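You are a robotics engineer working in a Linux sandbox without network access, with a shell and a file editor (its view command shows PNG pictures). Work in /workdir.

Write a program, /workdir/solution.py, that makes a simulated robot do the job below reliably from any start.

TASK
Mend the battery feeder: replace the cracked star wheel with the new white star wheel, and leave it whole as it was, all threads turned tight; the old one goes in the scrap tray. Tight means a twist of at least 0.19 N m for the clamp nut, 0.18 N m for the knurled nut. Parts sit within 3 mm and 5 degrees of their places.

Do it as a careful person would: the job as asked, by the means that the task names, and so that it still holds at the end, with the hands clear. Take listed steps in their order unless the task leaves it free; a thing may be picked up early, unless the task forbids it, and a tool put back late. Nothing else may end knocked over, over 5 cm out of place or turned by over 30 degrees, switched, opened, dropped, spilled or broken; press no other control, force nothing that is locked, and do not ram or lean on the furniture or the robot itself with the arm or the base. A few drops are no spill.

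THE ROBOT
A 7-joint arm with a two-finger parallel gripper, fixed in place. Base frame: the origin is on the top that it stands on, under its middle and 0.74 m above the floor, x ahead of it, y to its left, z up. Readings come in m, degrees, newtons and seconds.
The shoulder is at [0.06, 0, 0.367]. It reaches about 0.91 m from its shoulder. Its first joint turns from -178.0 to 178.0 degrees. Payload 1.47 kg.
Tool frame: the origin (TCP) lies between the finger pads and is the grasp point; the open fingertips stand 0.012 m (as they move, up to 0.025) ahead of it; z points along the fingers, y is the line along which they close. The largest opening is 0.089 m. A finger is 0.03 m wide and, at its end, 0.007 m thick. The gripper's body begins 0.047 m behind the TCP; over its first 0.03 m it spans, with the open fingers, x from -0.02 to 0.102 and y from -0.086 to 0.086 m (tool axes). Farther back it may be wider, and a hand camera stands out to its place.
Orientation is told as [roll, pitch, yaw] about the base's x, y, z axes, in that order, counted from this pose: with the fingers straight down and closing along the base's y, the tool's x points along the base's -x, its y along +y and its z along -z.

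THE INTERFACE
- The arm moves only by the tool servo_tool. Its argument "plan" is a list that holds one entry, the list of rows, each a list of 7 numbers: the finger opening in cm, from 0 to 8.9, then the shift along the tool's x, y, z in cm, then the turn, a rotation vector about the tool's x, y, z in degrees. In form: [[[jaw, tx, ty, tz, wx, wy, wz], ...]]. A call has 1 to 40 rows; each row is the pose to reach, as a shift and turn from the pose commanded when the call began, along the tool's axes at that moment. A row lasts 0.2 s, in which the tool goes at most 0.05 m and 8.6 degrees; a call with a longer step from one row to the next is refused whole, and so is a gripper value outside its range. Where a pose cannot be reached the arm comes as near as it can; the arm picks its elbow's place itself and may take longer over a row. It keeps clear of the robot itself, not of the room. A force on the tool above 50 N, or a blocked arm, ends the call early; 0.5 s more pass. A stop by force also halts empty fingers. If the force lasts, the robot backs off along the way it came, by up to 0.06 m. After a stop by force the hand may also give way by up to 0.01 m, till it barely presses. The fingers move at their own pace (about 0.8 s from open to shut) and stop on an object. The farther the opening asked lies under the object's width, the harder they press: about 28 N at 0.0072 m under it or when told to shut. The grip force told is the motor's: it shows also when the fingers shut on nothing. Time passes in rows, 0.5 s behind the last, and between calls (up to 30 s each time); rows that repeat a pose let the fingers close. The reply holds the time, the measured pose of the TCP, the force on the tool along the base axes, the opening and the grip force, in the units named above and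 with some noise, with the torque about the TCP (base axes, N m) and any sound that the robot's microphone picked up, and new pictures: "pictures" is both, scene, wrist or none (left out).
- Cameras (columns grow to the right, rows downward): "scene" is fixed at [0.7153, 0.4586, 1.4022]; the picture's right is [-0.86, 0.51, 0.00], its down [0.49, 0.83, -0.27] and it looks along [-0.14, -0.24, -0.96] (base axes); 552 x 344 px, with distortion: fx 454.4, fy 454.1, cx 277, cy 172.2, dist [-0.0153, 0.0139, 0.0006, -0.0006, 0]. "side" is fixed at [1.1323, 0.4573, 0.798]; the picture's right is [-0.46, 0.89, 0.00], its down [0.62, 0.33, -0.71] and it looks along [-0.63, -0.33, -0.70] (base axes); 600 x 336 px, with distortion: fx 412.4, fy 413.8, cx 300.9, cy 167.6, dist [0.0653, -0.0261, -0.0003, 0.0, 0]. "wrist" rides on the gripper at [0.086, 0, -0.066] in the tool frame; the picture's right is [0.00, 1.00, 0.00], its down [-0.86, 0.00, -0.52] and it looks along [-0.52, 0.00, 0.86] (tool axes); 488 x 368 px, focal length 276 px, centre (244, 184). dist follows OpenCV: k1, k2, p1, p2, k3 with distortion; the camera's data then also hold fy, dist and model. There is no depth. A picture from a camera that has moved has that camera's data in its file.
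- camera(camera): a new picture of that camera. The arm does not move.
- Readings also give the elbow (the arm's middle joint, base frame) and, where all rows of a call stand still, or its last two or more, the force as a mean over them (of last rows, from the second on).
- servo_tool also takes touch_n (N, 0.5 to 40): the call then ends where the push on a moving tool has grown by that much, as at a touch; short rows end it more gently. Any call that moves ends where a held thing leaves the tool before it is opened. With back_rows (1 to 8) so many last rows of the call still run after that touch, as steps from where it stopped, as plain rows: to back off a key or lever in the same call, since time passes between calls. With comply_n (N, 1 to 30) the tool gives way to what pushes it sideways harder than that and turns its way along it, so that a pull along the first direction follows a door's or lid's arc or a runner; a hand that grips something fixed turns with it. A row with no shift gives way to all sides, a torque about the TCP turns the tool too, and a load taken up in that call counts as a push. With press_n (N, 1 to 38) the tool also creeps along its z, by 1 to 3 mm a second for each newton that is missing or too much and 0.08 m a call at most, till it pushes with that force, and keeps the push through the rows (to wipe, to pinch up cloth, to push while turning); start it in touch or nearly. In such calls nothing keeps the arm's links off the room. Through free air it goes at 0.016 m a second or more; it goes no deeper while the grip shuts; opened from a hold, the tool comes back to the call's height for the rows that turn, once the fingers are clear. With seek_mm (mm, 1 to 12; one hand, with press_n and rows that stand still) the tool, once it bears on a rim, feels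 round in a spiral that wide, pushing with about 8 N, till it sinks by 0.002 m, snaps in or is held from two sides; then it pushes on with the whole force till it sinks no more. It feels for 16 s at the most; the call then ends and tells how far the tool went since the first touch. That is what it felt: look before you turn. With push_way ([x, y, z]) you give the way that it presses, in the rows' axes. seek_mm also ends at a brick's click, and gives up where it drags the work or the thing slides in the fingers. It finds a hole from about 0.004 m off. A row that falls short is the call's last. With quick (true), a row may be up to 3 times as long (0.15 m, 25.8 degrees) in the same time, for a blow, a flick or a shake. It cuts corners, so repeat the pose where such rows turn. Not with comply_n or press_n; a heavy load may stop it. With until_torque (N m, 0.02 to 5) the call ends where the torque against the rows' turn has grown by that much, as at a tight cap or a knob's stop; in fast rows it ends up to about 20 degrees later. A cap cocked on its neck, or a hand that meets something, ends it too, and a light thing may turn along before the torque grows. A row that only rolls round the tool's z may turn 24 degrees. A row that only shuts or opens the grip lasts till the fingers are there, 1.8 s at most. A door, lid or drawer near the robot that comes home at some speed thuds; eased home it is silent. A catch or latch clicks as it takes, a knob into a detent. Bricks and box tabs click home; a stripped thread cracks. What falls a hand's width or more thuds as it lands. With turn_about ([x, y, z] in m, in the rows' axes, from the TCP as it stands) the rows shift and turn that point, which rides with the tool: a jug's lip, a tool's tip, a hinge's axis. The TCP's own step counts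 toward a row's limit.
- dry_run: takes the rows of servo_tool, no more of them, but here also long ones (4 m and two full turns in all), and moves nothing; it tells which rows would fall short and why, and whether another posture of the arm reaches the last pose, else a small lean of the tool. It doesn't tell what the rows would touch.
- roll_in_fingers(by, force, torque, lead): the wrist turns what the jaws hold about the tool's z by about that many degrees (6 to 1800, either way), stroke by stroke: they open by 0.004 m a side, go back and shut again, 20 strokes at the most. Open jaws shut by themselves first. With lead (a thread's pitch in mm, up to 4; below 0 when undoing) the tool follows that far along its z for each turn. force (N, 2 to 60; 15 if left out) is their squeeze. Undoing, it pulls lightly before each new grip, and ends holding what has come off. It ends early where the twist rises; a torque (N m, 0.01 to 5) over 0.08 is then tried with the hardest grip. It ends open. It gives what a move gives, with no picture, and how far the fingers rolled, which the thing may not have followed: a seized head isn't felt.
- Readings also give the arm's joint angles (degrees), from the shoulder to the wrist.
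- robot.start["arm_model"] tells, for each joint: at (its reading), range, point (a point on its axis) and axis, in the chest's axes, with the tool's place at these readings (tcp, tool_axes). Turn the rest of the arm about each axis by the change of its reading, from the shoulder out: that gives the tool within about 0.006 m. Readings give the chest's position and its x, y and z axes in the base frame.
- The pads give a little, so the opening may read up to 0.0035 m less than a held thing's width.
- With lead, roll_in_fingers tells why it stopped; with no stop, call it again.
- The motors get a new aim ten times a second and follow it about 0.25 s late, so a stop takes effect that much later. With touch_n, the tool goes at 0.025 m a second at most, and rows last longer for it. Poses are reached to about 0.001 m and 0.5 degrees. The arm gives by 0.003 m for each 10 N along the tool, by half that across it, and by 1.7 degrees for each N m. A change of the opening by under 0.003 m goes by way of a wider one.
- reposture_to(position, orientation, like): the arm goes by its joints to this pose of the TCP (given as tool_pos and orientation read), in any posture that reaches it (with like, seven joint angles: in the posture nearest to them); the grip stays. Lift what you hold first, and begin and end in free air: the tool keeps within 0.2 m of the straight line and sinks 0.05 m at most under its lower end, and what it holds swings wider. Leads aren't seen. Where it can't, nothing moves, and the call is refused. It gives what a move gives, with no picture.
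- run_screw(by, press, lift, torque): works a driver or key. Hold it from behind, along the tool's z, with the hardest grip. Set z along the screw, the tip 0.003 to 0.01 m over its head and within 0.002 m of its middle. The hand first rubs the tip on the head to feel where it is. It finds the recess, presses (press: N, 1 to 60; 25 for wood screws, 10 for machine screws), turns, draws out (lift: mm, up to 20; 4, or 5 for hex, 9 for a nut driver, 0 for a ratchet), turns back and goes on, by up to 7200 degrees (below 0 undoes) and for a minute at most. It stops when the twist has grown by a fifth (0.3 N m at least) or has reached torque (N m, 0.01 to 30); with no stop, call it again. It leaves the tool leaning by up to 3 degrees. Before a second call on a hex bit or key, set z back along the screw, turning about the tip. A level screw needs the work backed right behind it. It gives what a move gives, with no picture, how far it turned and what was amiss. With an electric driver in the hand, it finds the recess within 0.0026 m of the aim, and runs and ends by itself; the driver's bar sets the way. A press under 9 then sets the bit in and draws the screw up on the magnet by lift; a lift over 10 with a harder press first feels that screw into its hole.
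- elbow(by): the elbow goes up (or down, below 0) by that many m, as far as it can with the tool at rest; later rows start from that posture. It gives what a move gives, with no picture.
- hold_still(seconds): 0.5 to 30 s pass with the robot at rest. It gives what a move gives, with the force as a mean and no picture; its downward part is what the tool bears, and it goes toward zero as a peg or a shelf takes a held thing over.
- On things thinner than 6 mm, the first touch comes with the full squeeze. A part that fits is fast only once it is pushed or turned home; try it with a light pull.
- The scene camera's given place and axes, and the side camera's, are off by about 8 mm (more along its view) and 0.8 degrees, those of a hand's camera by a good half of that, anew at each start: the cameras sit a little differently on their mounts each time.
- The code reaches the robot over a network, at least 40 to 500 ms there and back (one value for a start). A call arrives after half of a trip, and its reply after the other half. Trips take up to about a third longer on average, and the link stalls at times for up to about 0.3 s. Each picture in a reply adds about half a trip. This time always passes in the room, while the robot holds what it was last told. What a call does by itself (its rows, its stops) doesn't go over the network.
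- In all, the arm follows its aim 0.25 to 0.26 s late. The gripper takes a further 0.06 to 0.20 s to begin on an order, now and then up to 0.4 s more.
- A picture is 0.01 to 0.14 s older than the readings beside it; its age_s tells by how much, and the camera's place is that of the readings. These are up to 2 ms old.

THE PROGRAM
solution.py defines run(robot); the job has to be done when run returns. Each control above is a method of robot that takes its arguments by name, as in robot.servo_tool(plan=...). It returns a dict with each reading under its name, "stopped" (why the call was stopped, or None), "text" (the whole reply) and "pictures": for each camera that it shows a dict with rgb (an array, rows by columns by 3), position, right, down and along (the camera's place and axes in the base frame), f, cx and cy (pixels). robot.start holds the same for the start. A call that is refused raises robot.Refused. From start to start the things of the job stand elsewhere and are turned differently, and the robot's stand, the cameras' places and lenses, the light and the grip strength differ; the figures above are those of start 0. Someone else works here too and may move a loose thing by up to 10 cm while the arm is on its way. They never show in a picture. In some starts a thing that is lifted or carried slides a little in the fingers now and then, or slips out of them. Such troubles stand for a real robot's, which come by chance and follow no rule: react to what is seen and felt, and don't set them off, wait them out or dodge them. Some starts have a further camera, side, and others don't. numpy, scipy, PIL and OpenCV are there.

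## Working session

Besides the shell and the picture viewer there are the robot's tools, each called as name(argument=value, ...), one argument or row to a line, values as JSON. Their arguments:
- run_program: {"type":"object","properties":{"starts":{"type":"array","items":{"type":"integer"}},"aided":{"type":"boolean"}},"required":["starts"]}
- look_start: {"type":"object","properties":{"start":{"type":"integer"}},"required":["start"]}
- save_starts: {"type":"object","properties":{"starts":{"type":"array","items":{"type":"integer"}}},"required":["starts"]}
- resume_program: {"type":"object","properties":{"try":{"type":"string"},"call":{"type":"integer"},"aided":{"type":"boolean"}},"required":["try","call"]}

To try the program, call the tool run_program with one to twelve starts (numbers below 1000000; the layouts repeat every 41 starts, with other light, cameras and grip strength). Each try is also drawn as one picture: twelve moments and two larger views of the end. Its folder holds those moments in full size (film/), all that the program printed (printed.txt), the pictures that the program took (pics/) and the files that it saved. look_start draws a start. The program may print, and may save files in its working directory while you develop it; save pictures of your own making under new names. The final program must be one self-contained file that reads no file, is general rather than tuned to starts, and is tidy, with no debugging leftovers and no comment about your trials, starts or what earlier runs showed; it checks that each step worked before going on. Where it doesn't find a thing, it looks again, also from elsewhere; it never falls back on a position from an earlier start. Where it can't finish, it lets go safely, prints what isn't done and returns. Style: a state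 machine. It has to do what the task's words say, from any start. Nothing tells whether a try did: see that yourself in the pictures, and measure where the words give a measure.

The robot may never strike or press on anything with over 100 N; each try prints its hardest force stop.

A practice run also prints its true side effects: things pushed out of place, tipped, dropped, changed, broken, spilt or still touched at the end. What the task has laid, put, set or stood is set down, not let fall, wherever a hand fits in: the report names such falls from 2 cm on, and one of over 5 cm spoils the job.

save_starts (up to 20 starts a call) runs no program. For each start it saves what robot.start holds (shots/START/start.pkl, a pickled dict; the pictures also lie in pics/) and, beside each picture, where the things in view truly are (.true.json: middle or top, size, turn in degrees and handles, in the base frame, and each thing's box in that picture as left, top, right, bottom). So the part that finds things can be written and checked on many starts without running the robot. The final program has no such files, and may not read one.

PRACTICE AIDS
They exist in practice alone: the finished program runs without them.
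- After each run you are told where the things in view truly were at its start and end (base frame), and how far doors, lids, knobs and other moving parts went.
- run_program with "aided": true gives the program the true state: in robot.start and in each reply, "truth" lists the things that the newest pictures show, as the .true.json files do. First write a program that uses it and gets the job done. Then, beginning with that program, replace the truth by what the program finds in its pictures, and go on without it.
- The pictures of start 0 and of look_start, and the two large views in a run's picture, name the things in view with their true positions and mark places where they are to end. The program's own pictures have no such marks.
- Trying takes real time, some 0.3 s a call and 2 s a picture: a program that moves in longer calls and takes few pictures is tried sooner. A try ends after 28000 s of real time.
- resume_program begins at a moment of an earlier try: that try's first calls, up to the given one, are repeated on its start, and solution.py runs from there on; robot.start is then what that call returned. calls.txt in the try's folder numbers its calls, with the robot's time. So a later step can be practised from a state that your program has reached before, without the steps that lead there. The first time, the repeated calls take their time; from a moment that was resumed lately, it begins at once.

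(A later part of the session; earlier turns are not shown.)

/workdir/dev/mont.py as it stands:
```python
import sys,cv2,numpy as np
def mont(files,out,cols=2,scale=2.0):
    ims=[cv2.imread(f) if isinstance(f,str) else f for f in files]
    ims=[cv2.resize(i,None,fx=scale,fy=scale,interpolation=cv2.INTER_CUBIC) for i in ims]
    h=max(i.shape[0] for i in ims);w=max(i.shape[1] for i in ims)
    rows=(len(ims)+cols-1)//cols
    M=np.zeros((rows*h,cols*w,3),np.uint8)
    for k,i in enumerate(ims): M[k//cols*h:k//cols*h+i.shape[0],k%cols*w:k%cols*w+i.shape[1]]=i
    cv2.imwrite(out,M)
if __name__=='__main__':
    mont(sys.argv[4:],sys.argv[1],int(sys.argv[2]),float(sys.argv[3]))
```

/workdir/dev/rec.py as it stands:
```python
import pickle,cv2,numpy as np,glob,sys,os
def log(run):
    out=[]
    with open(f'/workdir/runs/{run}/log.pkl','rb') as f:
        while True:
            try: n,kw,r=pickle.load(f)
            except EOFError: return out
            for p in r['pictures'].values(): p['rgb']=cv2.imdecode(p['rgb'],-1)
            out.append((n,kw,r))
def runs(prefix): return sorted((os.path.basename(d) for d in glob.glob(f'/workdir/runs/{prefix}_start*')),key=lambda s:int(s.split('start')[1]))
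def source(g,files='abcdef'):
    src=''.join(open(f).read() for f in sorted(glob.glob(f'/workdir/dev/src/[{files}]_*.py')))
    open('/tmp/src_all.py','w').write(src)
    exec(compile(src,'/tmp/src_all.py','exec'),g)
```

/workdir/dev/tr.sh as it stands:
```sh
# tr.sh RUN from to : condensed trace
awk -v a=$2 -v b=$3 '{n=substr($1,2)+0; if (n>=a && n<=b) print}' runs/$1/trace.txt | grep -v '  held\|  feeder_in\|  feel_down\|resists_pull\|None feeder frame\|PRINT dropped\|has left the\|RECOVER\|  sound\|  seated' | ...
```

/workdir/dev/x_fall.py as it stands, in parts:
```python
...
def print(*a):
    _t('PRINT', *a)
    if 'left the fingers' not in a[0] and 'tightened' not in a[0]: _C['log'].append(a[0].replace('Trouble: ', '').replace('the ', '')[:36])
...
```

run_program(
  starts=[2,5,9,13,17,20,23,27,33,39],
  aided=true,
)

```text
start 2: the program ran to its end; ended at 999 s after 521 calls; force stops 0; side effects: none; picture: runs/044_start2/film.png
truly, at the start (base frame, m): star wheel middle [0.242, 0.177, 0.011], turned -168.0 degrees; star wheel middle [0.55, 0.28, 0.069], turned 180.0 degrees; clamp disc middle [0.55, 0.28, 0.085], turned 180.0 degrees; guard bar middle [0.55, 0.28, 0.12], turned 180.0 degrees; knurled nut middle [0.652, 0.28, 0.134], turned 180.0 degrees; knurled nut middle [0.448, 0.28, 0.134], turned 180.0 degrees; cracked star wheel middle [0.55, 0.28, 0.031], turned 180.0 degrees; scrap tray top [0.84, 0.2, 0.004], turned 180.0 degrees; leaflet middle [0.437, -0.038, 0.133], turned 177.0 degrees
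truly, at the end (base frame, m): star wheel middle [0.563, 0.325, 0.033], turned -7.0 degrees; spacer ring middle [0.681, 0.141, 0.008], turned 165.0 degrees; star wheel middle [0.323, 0.321, 0.011], turned -165.0 degrees; clamp disc middle [0.554, 0.406, 0.005], turned -177.0 degrees; guard bar middle [0.522, 0.143, 0.005], turned -179.0 degrees; clamp nut middle [0.367, 0.206, 0.011], turned 12.0 degrees; knurled nut middle [0.711, 0.077, 0.012], turned -1.0 degrees; knurled nut middle [0.407, 0.099, 0.01], turned 177.0 degrees; cracked star wheel middle [0.843, 0.199, 0.015], turned 150.0 degrees; scrap tray top [0.84, 0.2, 0.004], turned 180.0 degrees; scrap tray middle [0.84, 0.2, 0.018], turned 180.0 degrees; leaflet middle [0.437, -0.038, 0.133], turned 177.0 degrees
l178 |lenOz58@99 l89 DRAG l59 |cldOz57@333 l1 |whwIz153@420 white star wheel is not to be seen. white star wheel is not to be seen. Not done: white star wheel is not in

start 5: the program ran to its end; ended at 799 s after 335 calls; force stops 0; side effects: none; picture: runs/044_start5/film.png
truly, at the start (base frame, m): star wheel middle [0.618, -0.546, 0.011], turned -12.0 degrees; star wheel middle [0.332, -0.446, 0.069], turned -45.0 degrees; clamp disc middle [0.332, -0.446, 0.085], turned -45.0 degrees; guard bar middle [0.332, -0.446, 0.12], turned -45.0 degrees; knurled nut middle [0.26, -0.373, 0.134], turned -45.0 degrees; knurled nut middle [0.404, -0.518, 0.134], turned -45.0 degrees; cracked star wheel middle [0.332, -0.446, 0.031], turned -45.0 degrees; scrap tray top [0.184, -0.184, 0.004], turned -45.0 degrees
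truly, at the end (base frame, m): star wheel middle [0.618, -0.546, 0.011], turned -12.0 degrees; spacer ring middle [0.502, -0.521, 0.008], turned -30.0 degrees; star wheel middle [0.095, -0.371, 0.011], turned -75.0 degrees; clamp disc middle [0.241, -0.541, 0.005], turned -90.0 degrees; guard bar middle [0.454, -0.318, 0.005], turned -51.0 degrees; clamp nut middle [0.522, -0.457, 0.011], turned -155.0 degrees; knurled nut middle [0.171, -0.459, 0.01], turned 103.0 degrees; knurled nut middle [0.586, -0.426, 0.01], turned 108.0 degrees; cracked star wheel middle [0.293, -0.393, 0.067], turned 100.0 degrees; scrap tray top [0.184, -0.184, 0.004], turned -45.0 degrees; leaflet middle [0.486, -0.161, 0.133], turned -41.0 degrees
|gubOz145@112 l2 |clnOz58@154 l1 |crwOz119@238 cracked star wheel is not to be seen cracked star wheel is not to be seen Not done: cracked star wheel is not

start 9: the program ran to its end; ended at 970 s after 474 calls; force stops 0; side effects: none; picture: runs/044_start9/film.png
truly, at the start (base frame, m): star wheel middle [0.053, 0.387, 0.011], turned -15.0 degrees; star wheel middle [0.191, 0.587, 0.069], turned -135.0 degrees; clamp disc middle [0.191, 0.587, 0.085], turned -135.0 degrees; guard bar middle [0.191, 0.587, 0.12], turned -135.0 degrees; knurled nut middle [0.263, 0.659, 0.134], turned -135.0 degrees; knurled nut middle [0.119, 0.515, 0.134], turned -135.0 degrees; cracked star wheel middle [0.191, 0.587, 0.031], turned -135.0 degrees; scrap tray top [0.452, 0.736, 0.004], turned -135.0 degrees; leaflet middle [0.385, 0.298, 0.133], turned -146.0 degrees
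truly, at the end (base frame, m): star wheel middle [0.165, 0.571, 0.075], turned -39.0 degrees; spacer ring middle [0.408, 0.494, 0.008], turned -172.0 degrees; star wheel middle [-0.052, 0.531, 0.011], turned -105.0 degrees; clamp disc middle [-0.12, 0.417, 0.005], turned 37.0 degrees; guard bar middle [0.267, 0.469, 0.005], turned -135.0 degrees; clamp nut middle [0.382, 0.596, 0.011], turned -14.0 degrees; knurled nut middle [0.431, 0.559, 0.01], turned -2.0 degrees; knurled nut middle [0.157, 0.336, 0.01], turned -17.0 degrees; cracked star wheel middle [0.449, 0.727, 0.015], turned -160.0 degrees; scrap tray top [0.452, 0.736, 0.004], turned -135.0 degrees; leaflet middle [0.385, 0.298, 0.133], turned -146.0 degrees
|cldOz83@168 l91 l92 l0 |blwOz153@237 l13 |spsOz57@279 l1 l3 |whwIz121@375 white star wheel is not to be seen. white star wheel is not to be seen. Not done: white star wheel is not in

start 13: the program ran to its end; ended at 1329 s after 716 calls; force stops 0; side effects: none; picture: runs/044_start13/film.png
truly, at the start (base frame, m): star wheel middle [0.076, 0.319, 0.011], turned -130.0 degrees; star wheel middle [0.191, 0.516, 0.069], turned -135.0 degrees; clamp disc middle [0.191, 0.516, 0.085], turned -135.0 degrees; guard bar middle [0.191, 0.516, 0.12], turned -135.0 degrees; knurled nut middle [0.263, 0.588, 0.134], turned -135.0 degrees; knurled nut middle [0.119, 0.444, 0.134], turned -135.0 degrees; cracked star wheel middle [0.191, 0.516, 0.031], turned -135.0 degrees; scrap tray top [0.452, 0.665, 0.004], turned -135.0 degrees; leaflet middle [0.441, 0.262, 0.133], turned -136.0 degrees
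truly, at the end (base frame, m): star wheel middle [0.191, 0.517, 0.031], turned -135.0 degrees; star wheel middle [0.191, 0.516, 0.069], turned -135.0 degrees; clamp disc middle [0.191, 0.516, 0.085], turned -133.0 degrees; guard bar middle [0.19, 0.516, 0.12], turned -135.0 degrees; knurled nut middle [0.263, 0.588, 0.134], turned 80.0 degrees; knurled nut middle [0.119, 0.444, 0.134], turned -131.0 degrees; cracked star wheel middle [0.453, 0.665, 0.015], turned 90.0 degrees; scrap tray top [0.452, 0.665, 0.004], turned -135.0 degrees; scrap tray middle [0.452, 0.665, 0.018], turned -135.0 degrees; leaflet middle [0.441, 0.262, 0.133], turned -136.0 degrees
|crwOz121@225 l14 |spsIz57@296 l65 |spsOz99@318 l1 |clnIz100@404 l2 |lenIz153@519 l63 fingers did not get left knurled nut l88 l89 l2 |rinIz137@652 l2 The feeder is mended and cracked sta

start 17: the program ran to its end; ended at 860 s after 433 calls; force stops 0; side effects: feeder worn was dropped, not set down; picture: runs/044_start17/film.png
truly, at the start (base frame, m): star wheel middle [0.08, 0.376, 0.011], turned -126.0 degrees; star wheel middle [0.261, 0.516, 0.069], turned -135.0 degrees; clamp disc middle [0.261, 0.516, 0.085], turned -135.0 degrees; guard bar middle [0.261, 0.516, 0.12], turned -135.0 degrees; knurled nut middle [0.334, 0.588, 0.134], turned -135.0 degrees; knurled nut middle [0.189, 0.444, 0.134], turned -135.0 degrees; cracked star wheel middle [0.261, 0.516, 0.031], turned -135.0 degrees; scrap tray top [0.523, 0.665, 0.004], turned -135.0 degrees; leaflet middle [0.415, 0.247, 0.133], turned -147.0 degrees
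truly, at the end (base frame, m): star wheel middle [0.08, 0.376, 0.011], turned -126.0 degrees; spacer ring middle [0.174, 0.296, 0.008], turned -135.0 degrees; star wheel middle [0.052, 0.519, 0.011], turned -120.0 degrees; clamp disc middle [0.166, 0.608, 0.005], turned -120.0 degrees; guard bar middle [0.32, 0.392, 0.005], turned -135.0 degrees; clamp nut middle [0.407, 0.519, 0.011], turned 125.0 degrees; knurled nut middle [0.473, 0.456, 0.01], turned -8.0 degrees; knurled nut middle [0.192, 0.366, 0.01], turned 89.0 degrees; cracked star wheel middle [0.431, 0.671, 0.032], turned -7.0 degrees; scrap tray top [0.523, 0.666, 0.004], turned -135.0 degrees; scrap tray middle [0.523, 0.666, 0.018], turned -135.0 degrees; leaflet middle [0.415, 0.247, 0.133], turned -147.0 degrees
|clnOz62@150 l1 |crwOz175@229 l0 fingers did not get cracked star whe l1 fingers did not get cracked star whe l0 fingers did not get cracked star whe l0 fingers did not get cracked star whe l0 fingers did not get cracked star whe l0 fingers did not get cracked star whe l1 fingers did not get cracked star whe l0 fingers did not get cracked star whe Not done: cracked star wheel is not

start 20: the program ran to its end; ended at 950 s after 486 calls; force stops 0; side effects: none; picture: runs/044_start20/film.png
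truly, at the start (base frame, m): star wheel middle [0.213, 0.062, 0.011], turned -14.0 degrees; star wheel middle [0.45, 0.13, 0.069], turned 180.0 degrees; clamp disc middle [0.45, 0.13, 0.085], turned 180.0 degrees; guard bar middle [0.45, 0.13, 0.12], turned 180.0 degrees; knurled nut middle [0.552, 0.13, 0.134], turned 180.0 degrees; knurled nut middle [0.348, 0.13, 0.134], turned 180.0 degrees; cracked star wheel middle [0.45, 0.13, 0.031], turned 180.0 degrees; scrap tray top [0.74, 0.05, 0.004], turned 180.0 degrees
truly, at the end (base frame, m): star wheel middle [0.407, 0.001, 0.011], turned 48.0 degrees; spacer ring middle [0.563, -0.071, 0.008], turned 165.0 degrees; star wheel middle [0.24, 0.263, 0.011], turned -150.0 degrees; clamp disc middle [0.461, 0.244, 0.005], turned -118.0 degrees; guard bar middle [0.629, 0.262, 0.005], turned 180.0 degrees; clamp nut middle [0.411, 0.315, 0.014], turned -2.0 degrees; knurled nut middle [0.628, 0.189, 0.01], turned -44.0 degrees; knurled nut middle [0.365, -0.05, 0.012], turned 64.0 degrees; cracked star wheel middle [0.74, 0.05, 0.015], turned 165.0 degrees; scrap tray top [0.74, 0.05, 0.004], turned 180.0 degrees; leaflet middle [0.45, -0.216, 0.133], turned -178.0 degrees; scrap tray middle [0.74, 0.05, 0.018], turned 180.0 degrees
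|rinOz58@48 l1 |clnOz116@149 arm falls short. arm was stopped: stopped in row 4: f l1 |cldOz83@260 l1 l44 |whwIz153@362 l0 fingers did not get white star wheel l0 fingers did not get white star wheel l0 fingers did not get white star wheel l0 fingers did not get white star wheel l0 fingers did not get white star wheel l0 fingers did not get white star wheel l0 fingers did not get white star wheel l0 fingers did not get white star wheel Not done: white star wheel is not in

start 23: the program ran to its end; ended at 897 s after 486 calls; force stops 0; side effects: none; picture: runs/044_start23/film.png
truly, at the start (base frame, m): star wheel middle [0.026, 0.36, 0.011], turned -90.0 degrees; star wheel middle [0.226, 0.481, 0.069], turned -135.0 degrees; clamp disc middle [0.226, 0.481, 0.085], turned -135.0 degrees; guard bar middle [0.226, 0.481, 0.12], turned -135.0 degrees; clamp nut middle [0.226, 0.481, 0.102], turned -135.0 degrees; knurled nut middle [0.298, 0.553, 0.134], turned -135.0 degrees; knurled nut middle [0.154, 0.409, 0.134], turned -135.0 degrees; cracked star wheel middle [0.226, 0.481, 0.031], turned -135.0 degrees; scrap tray top [0.488, 0.63, 0.004], turned -135.0 degrees
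truly, at the end (base frame, m): star wheel middle [0.226, 0.481, 0.031], turned -135.0 degrees; spacer ring middle [0.226, 0.481, 0.05], turned 146.0 degrees; star wheel middle [0.255, 0.686, 0.011], turned 134.0 degrees; clamp disc middle [0.098, 0.514, 0.005], turned -139.0 degrees; guard bar middle [0.049, 0.55, 0.005], turned -128.0 degrees; clamp nut middle [0.083, 0.281, 0.011], turned 37.0 degrees; knurled nut middle [0.367, 0.453, 0.01], turned -55.0 degrees; knurled nut middle [0.104, 0.343, 0.013], turned 12.0 degrees; cracked star wheel middle [0.488, 0.631, 0.015], turned -150.0 degrees; scrap tray top [0.488, 0.63, 0.004], turned -135.0 degrees; scrap tray middle [0.488, 0.63, 0.018], turned -135.0 degrees
|rinOz149@50 l90 |clnOz58@152 l179 |cldOz80@176 l0 |blwOz153@199 l9 |spsIz62@302 l0 |blwIz153@352 l0 fingers did not get blue star wheel. l0 fingers did not get blue star wheel. l0 fingers did not get blue star wheel. l0 fingers did not get blue star wheel. l0 fingers did not get blue star wheel. l0 fingers did not get blue star wheel. l0 fingers did not get blue star wheel. l0 fingers did not get blue star wheel. Not done: blue star wheel is not in

start 27: the program ran to its end; ended at 2219 s after 1084 calls; force stops 0; side effects: feeder nut0 on the floor; picture: runs/044_start27/film.png
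truly, at the start (base frame, m): star wheel middle [0.162, 0.299, 0.011], turned -109.0 degrees; star wheel middle [0.297, 0.481, 0.069], turned -135.0 degrees; clamp disc middle [0.297, 0.481, 0.085], turned -135.0 degrees; guard bar middle [0.297, 0.481, 0.12], turned -135.0 degrees; knurled nut middle [0.369, 0.553, 0.134], turned -135.0 degrees; knurled nut middle [0.225, 0.409, 0.134], turned -135.0 degrees; cracked star wheel middle [0.297, 0.481, 0.031], turned -135.0 degrees; scrap tray top [0.558, 0.63, 0.004], turned -135.0 degrees
truly, at the end (base frame, m): star wheel middle [0.297, 0.481, 0.031], turned -135.0 degrees; star wheel middle [0.297, 0.481, 0.069], turned -133.0 degrees; clamp disc middle [0.297, 0.481, 0.085], turned -124.0 degrees; guard bar middle [0.297, 0.48, 0.12], turned -135.0 degrees; knurled nut middle [0.642, 1.623, -0.728], turned -9.0 degrees; knurled nut middle [0.205, 0.187, 0.013], turned -137.0 degrees; cracked star wheel middle [0.563, 0.629, 0.015], turned -30.0 degrees; scrap tray top [0.56, 0.628, 0.004], turned -134.0 degrees; scrap tray middle [0.56, 0.628, 0.018], turned -134.0 degrees; leaflet middle [0.563, 0.266, 0.133], turned -147.0 degrees
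|rinOz126@52 l89 |lenOz106@96 l59 |cldOz84@185 l1 l1 |spsOz57@263 l1 |cldIz82@373 l1 |gubIz121@465 l20 l1 |lenIz89@554 l112 fingers did not get left knurled nut left knurled nut is not to be seen. left knurled nut is not to be seen. Not done: left knurled nut is not in

start 33: the program ran to its end; ended at 1077 s after 533 calls; force stops 3, the hardest at 57 N; side effects: none; picture: runs/044_start33/film.png
truly, at the start (base frame, m): star wheel middle [0.249, 0.27, 0.011], turned -52.0 degrees; star wheel middle [0.261, 0.516, 0.069], turned -135.0 degrees; clamp disc middle [0.261, 0.516, 0.085], turned -135.0 degrees; guard bar middle [0.261, 0.516, 0.12], turned -135.0 degrees; knurled nut middle [0.334, 0.588, 0.134], turned -135.0 degrees; knurled nut middle [0.189, 0.444, 0.134], turned -135.0 degrees; cracked star wheel middle [0.261, 0.516, 0.031], turned -135.0 degrees; scrap tray top [0.523, 0.665, 0.004], turned -135.0 degrees
truly, at the end (base frame, m): star wheel middle [0.249, 0.27, 0.011], turned -52.0 degrees; spacer ring middle [0.485, 0.417, 0.008], turned -164.0 degrees; star wheel middle [0.096, 0.36, 0.011], turned -120.0 degrees; clamp disc middle [0.167, 0.607, 0.005], turned -135.0 degrees; guard bar middle [0.39, 0.436, 0.005], turned -135.0 degrees; clamp nut middle [0.409, 0.341, 0.011], turned 28.0 degrees; knurled nut middle [0.529, 0.475, 0.01], turned -10.0 degrees; knurled nut middle [0.206, 0.452, 0.027], turned -6.0 degrees; cracked star wheel middle [0.526, 0.667, 0.015], turned 103.0 degrees; scrap tray top [0.523, 0.665, 0.004], turned -135.0 degrees; leaflet middle [0.48, 0.202, 0.133], turned -137.0 degrees; scrap tray middle [0.523, 0.665, 0.018], turned -135.0 degrees
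|rinOz145@52 right knurled nut is not to be seen. l90 DRAG arm was stopped: stopped in row 4: f l88 DRAG arm was stopped: stopped in row 4: f l89 DRAG arm was stopped: stopped in row 4: f Not done: white star wheel is not in

start 39: the program ran to its end; ended at 1634 s after 744 calls; force stops 0; side effects: none; picture: runs/044_start39/film.png
truly, at the start (base frame, m): star wheel middle [0.639, -0.562, 0.011], turned -11.0 degrees; star wheel middle [0.332, -0.445, 0.069], turned -45.0 degrees; clamp disc middle [0.332, -0.445, 0.085], turned -45.0 degrees; guard bar middle [0.332, -0.445, 0.12], turned -45.0 degrees; knurled nut middle [0.26, -0.373, 0.134], turned -45.0 degrees; knurled nut middle [0.404, -0.518, 0.134], turned -45.0 degrees; cracked star wheel middle [0.332, -0.445, 0.031], turned -45.0 degrees; scrap tray top [0.184, -0.184, 0.004], turned -45.0 degrees
truly, at the end (base frame, m): star wheel middle [0.333, -0.446, 0.031], turned -135.0 degrees; star wheel middle [0.333, -0.445, 0.069], turned -45.0 degrees; clamp disc middle [0.332, -0.445, 0.085], turned -45.0 degrees; guard bar middle [0.407, -0.325, 0.005], turned -45.0 degrees; clamp nut middle [0.39, -0.467, 0.039], turned 154.0 degrees; knurled nut middle [0.455, -0.263, 0.01], turned -76.0 degrees; knurled nut middle [0.503, -0.522, 0.01], turned 108.0 degrees; cracked star wheel middle [0.19, -0.19, 0.015], turned -75.0 degrees; scrap tray top [0.184, -0.184, 0.004], turned -45.0 degrees; scrap tray middle [0.184, -0.184, 0.018], turned -45.0 degrees; leaflet middle [0.556, -0.15, 0.133], turned -37.0 degrees
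|lenOz75@91 l179 |clnIz116@343 clamp nut is not to be seen. l14 DRAG hand has no room to get at clamp nut clamp nut is not to be seen. Not done: clamp nut is not in place;
```

```bash
cd /workdir; cat dev/slips2.py | head -40; timeout 500 python3 dev/slips2.py 16 | cut -c1-200 | tail -50; grep -n "def star" -A14 dev/src/a_geometry.py
```

```text
import sys,re,glob; sys.path.insert(0,'/workdir/dev')
from rec import *
for f in sorted(glob.glob('/workdir/runs/0*/trace.txt')):
    run=f.split('/')[-2]
    if int(run[:3])<int(sys.argv[1]): continue
    t=open(f).read()
    if 'DROPPED' in t: continue
    for m in re.finditer(r'\[(\d+) \d+s\] PRINT Trouble: the (.*) has left the fingers',t):
        i=int(m.group(1)); L=log(run)
        j=i
        while not (L[j][2]['width']>0.02 and L[j][2]['finger_force']>5): j-=1
        k=j
        while L[k][2]['width']>0.02 and L[k][2]['finger_force']>5: k-=1
        found=re.search(r'locate '+m.group(2)+r' near \[[^\]]*\] (\[[^\]]*\] y\S+ l\S+)',t[m.end():])
        snd=[l for l in L[j+1][2]['text'].split('\n') if 'sound' in l]
        print(run,m.group(2)[:10],i,L[j+1][0][:5],f"dt {L[j][2]['time']-L[k+1][2]['time']:.1f}-{L[j+1][2]['time']-L[k+1][2]['time']:.1f}",np.round(np.array(L[j][2]['tool_pos'])*1000),np.round(np.array(L[j+1][2]['tool_pos'])*1000),'w',L[j][2]['width'],L[j+1][2]['width'],'found',found and found.group(1),snd)
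017_start20 guard bar 376 servo dt 1.2-3.3 [447. 271.  46.] [447. 272. 180.] w 0.0481 0.0001 found None []
017_start20 right knur 461 repos dt 2.9-5.2 [330.   1. 185.] [344.  53. 185.] w 0.0275 0.0 found None []
018_start10 blue star  288 servo dt 0.0-1.7 [714. 236.  35.] [714. 236.  54.] w 0.0354 0.0247 found None []
018_start38 right knur 51 repos dt 5.6-10.8 [118. 516. 213.] [-33. 542. 209.] w 0.027 0.0 found None []
018_start7 clamp disc 317 servo dt 0.0-2.1 [663.  90.  25.] [662.  90.  44.] w 0.0409 0.0001 found None []
024_start70 white star 237 servo dt 0.0-2.3 [ 50. 355.  34.] [ 49. 355.  59.] w 0.0354 0.0 found [50.8, 355.3, 0.6] y17.0 l0.2 []
024_start70 blue star  301 servo dt 2.0-3.9 [331. 480.  59.] [331. 481. 152.] w 0.0356 0.0001 found [333.0, 482.1, 0.1] y22.7 l0.1 []
030_start2 clamp disc 162 repos dt 2.9-4.0 [550. 280. 142.] [547. 142. 141.] w 0.0413 0.0367 found None []
032_start100 blue star  286 servo dt 0.0-2.3 [368. 380.  35.] [369. 380.  60.] w 0.0358 0.0125 found [366.7, 381.0, 0.1] y26.0 l0.1 []
032_start82 guard bar 108 repos dt 2.8-4.0 [498. 129. 178.] [495. 272. 178.] w 0.048 0.0375 found [484.8, 321.1, -0.1] y-0.1 l0.5 []
032_start88 guard bar 111 servo dt 7.9-10.7 [ 78. 672.  65.] [ 78. 672.  36.] w 0.0481 0.0 found [83.9, 667.8, 0.3] y48.7 l0.1 []
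032_start95 clamp disc 300 servo dt 1.9-4.2 [369. 499.  52.] [370. 499. 141.] w 0.0412 0.0002 found [378.7, 499.4, -0.3] y0.0 l0.4 []
032_start98 guard bar 382 servo dt 2.2-4.5 [125. 648.  52.] [125. 650. 179.] w 0.0479 0.0 found [125.6, 642.2, 0.2] y47.6 l0.2 []
033_start118 cracked st 220 servo dt 0.0-2.5 [ 332. -448.   57.] [ 332. -448.   92.] w 0.036 0.0168 found [332.1, -445.3, 20.1] y0.1 l0.2 []
033_start95 spacer 201 repos dt 4.6-5.8 [190. 516. 180.] [ 18. 428. 176.] w 0.0373 0.0057 found [37.3, 449.6, -0.3] y0.0 l0.9 []
033_start95 white star 247 servo dt 1.8-4.0 [ 75. 318.  59.] [ 75. 317. 196.] w 0.0357 0.0 found [75.7, 316.6, 0.6] y39.3 l0.2 []
037_start1005 cracked st 222 servo dt 0.0-2.7 [551. 133.  58.] [551. 134.  84.] w 0.0354 0.0146 found [549.5, 129.7, 19.8] y0.3 l0.2 []
037_start993 spacer 266 servo dt 0.0-2.3 [ 18. 500.  27.] [ 18. 500.  53.] w 0.0368 0.0344 found [17.8, 499.9, -0.3] y-0.0 l1.0 []
042_start1233 cracked st 229 servo dt 0.0-3.6 [ 514. -190.   58.] [ 513. -190.  114.] w 0.0357 0.0078 found [516.5, -191.2, 19.9] y0.1 l0.3 []
89:def star(tip, corner, floor, half):
90-    """A wheel with eight straight pockets, the first one on the x axis."""
91-    sector = np.array([[corner, -half, 0], [floor, -half, 0], [floor, half, 0], [corner, half, 0],
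92-                       [tip * np.cos(np.pi / 8), tip * np.sin(np.pi / 8), 0]])
93-    return np.vstack([apply(upright(0, 0, 0, 45 * k), sector)[:, :2] for k in range(8)])
94-
95-
96-class Solid:
97-    """An upright prism, or a hole of that shape. Sizes are given in mm.
98-
99-    Its edges are looked for in pictures if it is traced; if it is plain, only its silhouette is.
100-    """
101-    CELL = 0.5 * MM
102-
103-    def __init__(self, outline, foot, top, at=(0, 0), hole=False, step=2.0, traced=True, plain=False):
```

```bash
cd /workdir; python3 - <<'E'
import sys; sys.path.insert(0,'/workdir/dev')
import rec, numpy as np, cv2
from mont import mont
ims=[]
for s,c in ((2,420),(5,238),(9,375),(17,229),(20,362),(23,352),(27,554),(33,480),(39,343)):
    L=rec.log(f'044_start{s}')
    idx=[i for i,r in enumerate(L) if 'wrist' in r[2]['pictures'] and i>c]
    im=L[idx[1]][2]['pictures']['wrist']['rgb'][...,::-1].copy(); cv2.putText(im,str(s),(5,25),0,0.9,(0,255,0),2); ims.append(im)
    T=[t for i in idx[:8] for t in L[i][2].get('truth',[]) if t.get('tilt',0)>10 and t['name']!='leaflet']
    print(s,sorted({(t['name'],tuple(t['centre']),t['tilt']) for t in T if 'centre' in t}))
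mont(ims,'v/m.png',3,1.0)
E
```

```text
2 [('knurled nut', (0.407, 0.099, 0.01), 180), ('knurled nut', (0.711, 0.077, 0.012), 56), ('star wheel', (0.563, 0.325, 0.033), 149)]
5 [('cracked star wheel', (0.293, -0.393, 0.067), 123)]
9 [('star wheel', (0.165, 0.571, 0.075), 60)]
17 [('cracked star wheel', (0.431, 0.671, 0.032), 180)]
20 [('clamp disc', (0.461, 0.244, 0.005), 180), ('clamp nut', (0.411, 0.315, 0.014), 45), ('knurled nut', (0.365, -0.05, 0.012), 52), ('star wheel', (0.407, 0.001, 0.011), 180)]
23 [('clamp disc', (0.098, 0.514, 0.005), 180), ('clamp nut', (0.083, 0.281, 0.011), 180), ('knurled nut', (0.104, 0.343, 0.013), 90), ('star wheel', (0.255, 0.686, 0.011), 180)]
27 [('knurled nut', (0.205, 0.187, 0.013), 90), ('knurled nut', (0.642, 1.623, -0.728), 55)]
33 [('knurled nut', (0.206, 0.452, 0.027), 90)]
39 [('clamp nut', (0.39, -0.467, 0.039), 180), ('knurled nut', (0.455, -0.263, 0.01), 180)]
```

View /workdir/v/m.png

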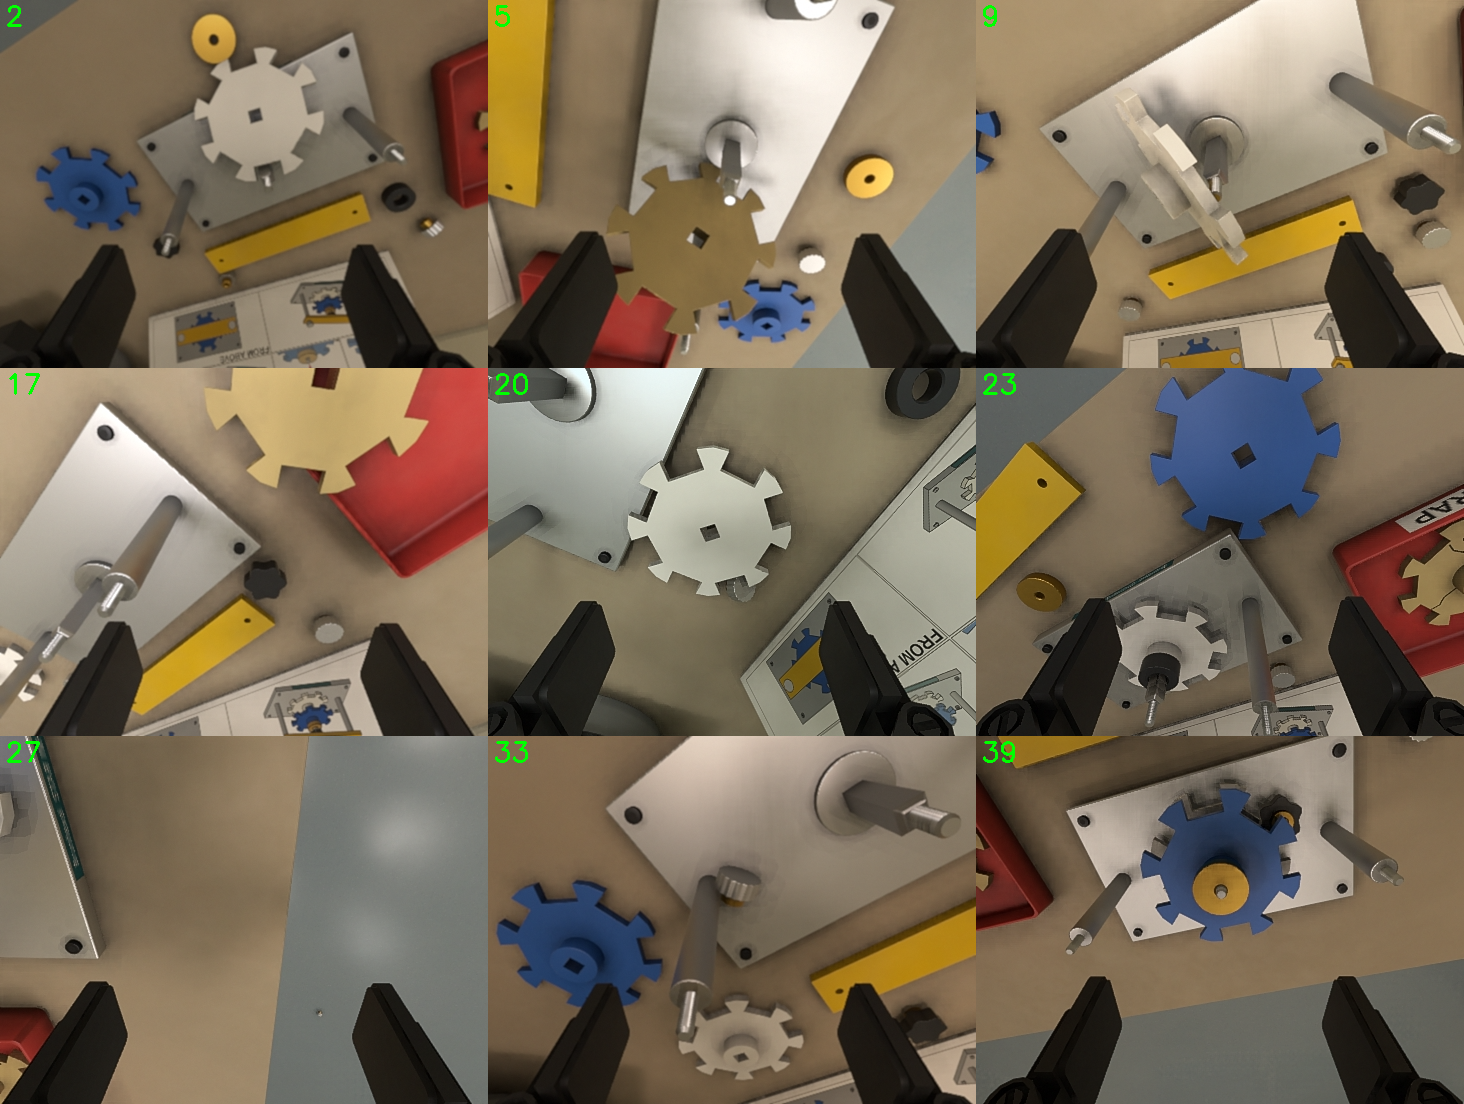

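```bash
cd /workdir; sh dev/tr.sh 044_start33 50 540 | grep -v "spot \|PUT_DOWN\|UNSCREW\|PICK_UP" | head -30; echo; sh dev/tr.sh 044_start20 145 200 | head; echo; awk '{n=substr($1,2)+0; if (n>=550) print}' runs/044_start27/trace.txt | grep -v "None feeder frame\|  held\|feel_down" | cut -c1-150 | head -20; grep -c "None feeder frame" runs/044_start27/trace.txt
```

```text
[52] DROPPED right nut at [85, 50, 145]
[54] SEARCH right nut table
[274] PRINT Trouble: the right nut is not to be seen.
[447] SEARCH cracked  tray
[485]   locate right nut [205, 442, 27] y-5.5 l89.6 feeder frame [92, 12, 27] y129.5 l89.6 sup 0.71
[485] RETRIEVE right nut table
[485]   plan_turn None
[485] DRAG right nut table
[485]   plan_drag [64, 14, 61] y60.0 l130.0 way [-26.  15.   0.]
[488]   stop: stopped in row 4: the force on the tool passed its limit at  [0.2231, 0.4565, 0.1161] [0, -0, -1] -0.08
[488] PRINT Trouble: the arm was stopped: stopped in row 4: the force on the tool passed its limit at 55 N (the readings are from after the stop); the
[490] SEARCH right nut table
[506]   locate right nut [205, 442, 28] y-4.8 l88.5 feeder frame [92, 12, 28] y130.2 l88.5 sup 0.69
[506] RETRIEVE right nut table
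[506]   plan_turn None
[506] DRAG right nut table
[506]   plan_drag [64, 14, 62] y60.0 l130.0 way [-26.  15.   0.]
[509]   stop: stopped in row 4: the force on the tool passed its limit at  [0.2232, 0.4581, 0.1191] [1, 1, -0] -0.04
[509] PRINT Trouble: the arm was stopped: stopped in row 4: the force on the tool passed its limit at 57 N (the readings are from after the stop); the
[511] SEARCH right nut table
[525]   locate right nut [205, 442, 28] y-4.8 l88.5 feeder frame [92, 12, 28] y130.1 l88.5 sup 0.72
[525] RETRIEVE right nut table
[525]   plan_turn None
[525] DRAG right nut table
[525]   plan_drag [64, 14, 62] y60.0 l130.0 way [-26.  15.   0.]
[528]   stop: stopped in row 4: the force on the tool passed its limit at  [0.2218, 0.4604, 0.1205] [0, -0, -0] -0.05
[528] PRINT Trouble: the arm was stopped: stopped in row 4: the force on the tool passed its limit at 54 N (the readings are from after the stop); the
[531] GIVE_UP right nut table
[533] PRINT Not done: the white  is not in place; the spacer is not in place; the blue star wheel is not in place; the clamp disc is not in place; the

[146] PUT_DOWN clamp nut table
[149] DROPPED clamp nut at [-13, 6, 116]
[151] SEARCH clamp nut table

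[550 1137s] FIT left knurled nut seat
[553 1145s]   sound: ['heard: thud, thud']
[554 1147s] DROPPED left knurled nut at [58.0, -88.0, 89.0]
[554 1147s] PRINT Trouble: the left knurled nut has left the fingers.
[554 1147s] RECOVER left knurled nut seat
[556 1151s] SEARCH left knurled nut seat
[667 1370s]   locate left knurled nut near [234.0, 443.0, 134.0] [232.6, 443.9, 130.5] y53.3 l111.7 feeder frame [71.9, -19.7, 130.5] y-171.7 l111.7 s
[667 1370s] RETRIEVE left knurled nut table
[667 1370s]   plan_turn [219.6, 460.8, 144.1] y-52.2 l150.0
[674 1386s] PRINT Trouble: the fingers did not get the left knurled nut.
[674 1386s] RECOVER left knurled nut table
[676 1390s] SEARCH left knurled nut table
[872 1792s] PRINT Trouble: the left knurled nut is not to be seen.
[872 1792s] RECOVER left knurled nut table
[874 1798s] SEARCH left knurled nut table
[1079 2210s] PRINT Trouble: the left knurled nut is not to be seen.
[1082 2210s] GIVE_UP left knurled nut table
[1084 2219s] PRINT Not done: the left knurled nut is not in place; the right knurled nut is not in place.
59
```

```bash
cd /workdir; awk '{n=substr($1,2)+0; if (n>=150 && n<=262) print}' runs/044_start20/trace.txt | grep -v "  held\|feel_down" | cut -c1-210 | head -20; echo; awk '{n=substr($1,2)+0; if (n>=54 && n<=275) print}' runs/044_start33/trace.txt | cut -c1-110 | head -30; echo; awk '{n=substr($1,2)+0; if (n>=556 && n<=880) print}' runs/044_start27/trace.txt | grep locate | cut -c1-110|head -40; python3 - <<'E'
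import sys; sys.path.insert(0,'/workdir/dev')
import rec, numpy as np, cv2
from mont import mont
L=rec.log('044_start27'); ims=[]
for i in range(555,880):
    if 'wrist' in L[i][2]['pictures']:
        T=[t for t in L[i][2].get('truth',[]) if t['name']=='knurled nut' and t['centre'][2]>0]
        if T and len(ims)<60: ims.append((i,T[0]['centre']))
print(ims[:3],len(ims),[i for i,_ in ims])
mont([L[i][2]['pictures']['wrist']['rgb'][...,::-1].copy() for i,_ in ims[:6]],'v/m.png',3,1.0)
E
```

```text
[151 336s] SEARCH clamp nut table
[162 356s]   locate clamp nut near [522.0, 114.0, 23.0] None feeder frame None sup 0.64
[168 372s]   locate clamp nut near [486.0, 120.0, 76.0] None feeder frame None sup 0.42
[181 396s]   locate clamp nut near [462.0, 45.0, 11.0] None feeder frame None sup 0.74
[188 412s]   locate clamp nut near [456.0, 90.0, 76.0] None feeder frame None sup 0.46
[201 441s]   locate clamp nut near [375.0, 75.0, 23.0] None feeder frame None sup 0.65
[208 458s]   locate clamp nut near [411.0, 105.0, 76.0] None feeder frame None sup 0.44
[219 484s]   locate clamp nut near [408.0, 24.0, 11.0] None feeder frame None sup 0.76
[228 504s] PRINT Trouble: the arm falls short.
[228 504s] RECOVER clamp nut table
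[230 507s] PICK_UP clamp disc table
[232 510s]   seated clamp disc [-0.0, -0.2, -0.1] y0.0 l0.0 sup 0.51
[239 519s] PRINT Trouble: the arm was stopped: stopped in row 4: the force on the tool changed by as much as was asked; the commanded pose now lies on the row's line, as far along as the tool got.
[239 519s] RECOVER clamp disc table
[242 524s] SEARCH clamp disc table
[248 533s]   locate clamp disc near [450.0, 129.0, 85.0] [450.2, 128.8, 79.9] y0.0 l1.2 feeder frame [-0.1, 0.5, 79.9] y-179.9 l1.2 sup 0.61
[248 533s] PICK_UP clamp disc table
[250 538s]   seated clamp disc [0.3, 0.0, 0.5] y0.0 l0.0 sup 0.60
[257 547s] PUT_DOWN clamp disc table
[260 553s] DROPPED clamp disc at [-5.0, -74.0, 83.0]

[54 124s] SEARCH right knurled nut table
[65 140s]   locate right knurled nut near [404.0, 264.0, 9.0] None feeder frame None sup 0.81
[75 158s]   locate right knurled nut near [349.0, 213.0, 9.0] None feeder frame None sup 0.84
[86 178s]   locate right knurled nut near [450.0, 311.0, 9.0] None feeder frame None sup 0.83
[94 193s]   locate right knurled nut near [175.0, 501.0, 22.0] None feeder frame None sup 0.72
[100 206s]   locate right knurled nut near [162.0, 476.0, 22.0] None feeder frame None sup 0.36
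[106 224s]   locate right knurled nut near [251.0, 412.0, 22.0] None feeder frame None sup 0.40
[114 241s]   locate right knurled nut near [177.0, 444.0, 134.0] None feeder frame None sup 0.45
[120 254s]   locate right knurled nut near [194.0, 465.0, 134.0] None feeder frame None sup 0.38
[128 272s]   locate right knurled nut near [272.0, 552.0, 134.0] None feeder frame None sup 0.46
[136 288s]   locate right knurled nut near [236.0, 461.0, 134.0] None feeder frame None sup 0.42
[142 301s]   locate right knurled nut near [194.0, 427.0, 134.0] None feeder frame None sup 0.52
[151 320s]   locate right knurled nut near [183.0, 730.0, 9.0] None feeder frame None sup 0.33
[157 333s]   locate right knurled nut near [204.0, 752.0, 9.0] None feeder frame None sup 0.05
[166 352s]   locate right knurled nut near [28.0, 206.0, 9.0] None feeder frame None sup 0.15
[172 365s]   locate right knurled nut near [-23.0, 206.0, 9.0] None feeder frame None sup 0.10
[185 388s]   locate right knurled nut near [270.0, 139.0, 9.0] None feeder frame None sup 0.50
[195 407s]   locate right knurled nut near [291.0, 156.0, 9.0] None feeder frame None sup 0.78
[204 428s]   locate right knurled nut near [232.0, 448.0, 22.0] None feeder frame None sup 0.37
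[210 441s]   locate right knurled nut near [77.0, 153.0, 9.0] None feeder frame None sup 0.10
[224 465s]   locate right knurled nut near [552.0, 395.0, 9.0] None feeder frame None sup 0.35
[234 483s]   locate right knurled nut near [503.0, 351.0, 9.0] None feeder frame None sup 0.44
[245 502s]   locate right knurled nut near [480.0, 332.0, 9.0] None feeder frame None sup 0.44
[254 519s]   locate right knurled nut near [278.0, 605.0, 22.0] None feeder frame None sup 0.31
[260 532s]   locate right knurled nut near [261.0, 584.0, 22.0] None feeder frame None sup 0.70
[268 550s]   locate right knurled nut near [351.0, 533.0, 22.0] None feeder frame None sup 0.42
[274 561s]   locate right knurled nut near [336.0, 510.0, 22.0] None feeder frame None sup 0.59
[274 561s] PRINT Trouble: the right knurled nut is not to be seen.
[274 561s] RECOVER right knurled nut table

[565 1166s]   locate left knurled nut near [240.0, 716.0, 9.0] None feeder frame None sup 0.29
[571 1178s]   locate left knurled nut near [261.0, 738.0, 9.0] None feeder frame None sup 0.77
[584 1204s]   locate left knurled nut near [206.0, 511.0, 9.0] None feeder frame None sup 0.37
[598 1232s]   locate left knurled nut near [223.0, 169.0, 9.0] None feeder frame None sup 0.61
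[607 1252s]   locate left knurled nut near [-44.0, 432.0, 9.0] None feeder frame None sup 0.30
[614 1269s]   locate left knurled nut near [261.0, 407.0, 22.0] None feeder frame None sup 0.41
[618 1278s]   locate left knurled nut near [-165.0, 311.0, 9.0] None feeder frame None sup 0.44
[634 1308s]   locate left knurled nut near [327.0, 146.0, 9.0] None feeder frame None sup 0.33
[646 1330s]   locate left knurled nut near [300.0, 152.0, 9.0] None feeder frame None sup 0.33
[661 1356s]   locate left knurled nut near [321.0, 169.0, 9.0] None feeder frame None sup 0.83
[667 1370s]   locate left knurled nut near [234.0, 443.0, 134.0] [232.6, 443.9, 130.5] y53.3 l111.7 feeder fra
[685 1405s]   locate left knurled nut near [193.0, 665.0, 9.0] None feeder frame None sup 0.18
[691 1418s]   locate left knurled nut near [214.0, 687.0, 9.0] None feeder frame None sup 0.33
[701 1438s]   locate left knurled nut near [108.0, 576.0, 9.0] None feeder frame None sup 0.17
[707 1450s]   locate left knurled nut near [-2.0, 466.0, 9.0] None feeder frame None sup 0.47
[716 1468s]   locate left knurled nut near [208.0, 468.0, 22.0] None feeder frame None sup 0.76
[722 1481s]   locate left knurled nut near [302.0, 561.0, 22.0] None feeder frame None sup 0.49
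[728 1496s]   locate left knurled nut near [227.0, 451.0, 22.0] None feeder frame None sup 0.45
[739 1518s]   locate left knurled nut near [19.0, 491.0, 9.0] None feeder frame None sup 0.27
[745 1531s]   locate left knurled nut near [36.0, 512.0, 9.0] None feeder frame None sup 0.54
[753 1548s]   locate left knurled nut near [-165.0, 307.0, 9.0] None feeder frame None sup 0.41
[766 1572s]   locate left knurled nut near [323.0, 171.0, 9.0] None feeder frame None sup 0.85
[772 1586s]   locate left knurled nut near [234.0, 443.0, 134.0] None feeder frame None sup 0.46
[781 1606s]   locate left knurled nut near [340.0, 129.0, 9.0] None feeder frame None sup 0.26
[789 1620s]   locate left knurled nut near [338.0, 156.0, 9.0] None feeder frame None sup 0.33
[803 1644s]   locate left knurled nut near [346.0, 237.0, 9.0] None feeder frame None sup 0.69
[813 1664s]   locate left knurled nut near [105.0, 131.0, 9.0] None feeder frame None sup 0.06
[822 1681s]   locate left knurled nut near [386.0, 498.0, 22.0] None feeder frame None sup 0.58
[829 1696s]   locate left knurled nut near [365.0, 481.0, 22.0] None feeder frame None sup 0.79
[835 1710s]   locate left knurled nut near [560.0, 608.0, 21.0] None feeder frame None sup 0.87
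[843 1729s]   locate left knurled nut near [556.0, 676.0, 21.0] None feeder frame None sup 0.80
[853 1751s]   locate left knurled nut near [577.0, 579.0, 21.0] None feeder frame None sup 0.50
[863 1770s]   locate left knurled nut near [618.0, 415.0, 9.0] None feeder frame None sup 0.83
[872 1792s]   locate left knurled nut near [522.0, 655.0, 21.0] None feeder frame None sup 0.75
[880 1811s]   locate left knurled nut near [227.0, 451.0, 22.0] None feeder frame None sup 0.51
[(558, [0.205, 0.187, 0.013]), (561, [0.205, 0.187, 0.013]), (563, [0.205, 0.187, 0.013])] 60 [558, 561, 563, 565, 567, 569, 571, 573, 575, 578, 581, 584, 587, 589, 591, 594, 596, 598, 601, 603, 605, 607, 610, 612, 614, 616, 618, 622, 626, 630, 634, 638, 642, 646, 650, 654, 658, 661, 663, 665, 667, 678, 681, 683, 685, 687, 689, 691, 694, 697, 699, 701, 703, 705, 707, 710, 712, 714, 716, 718]
```

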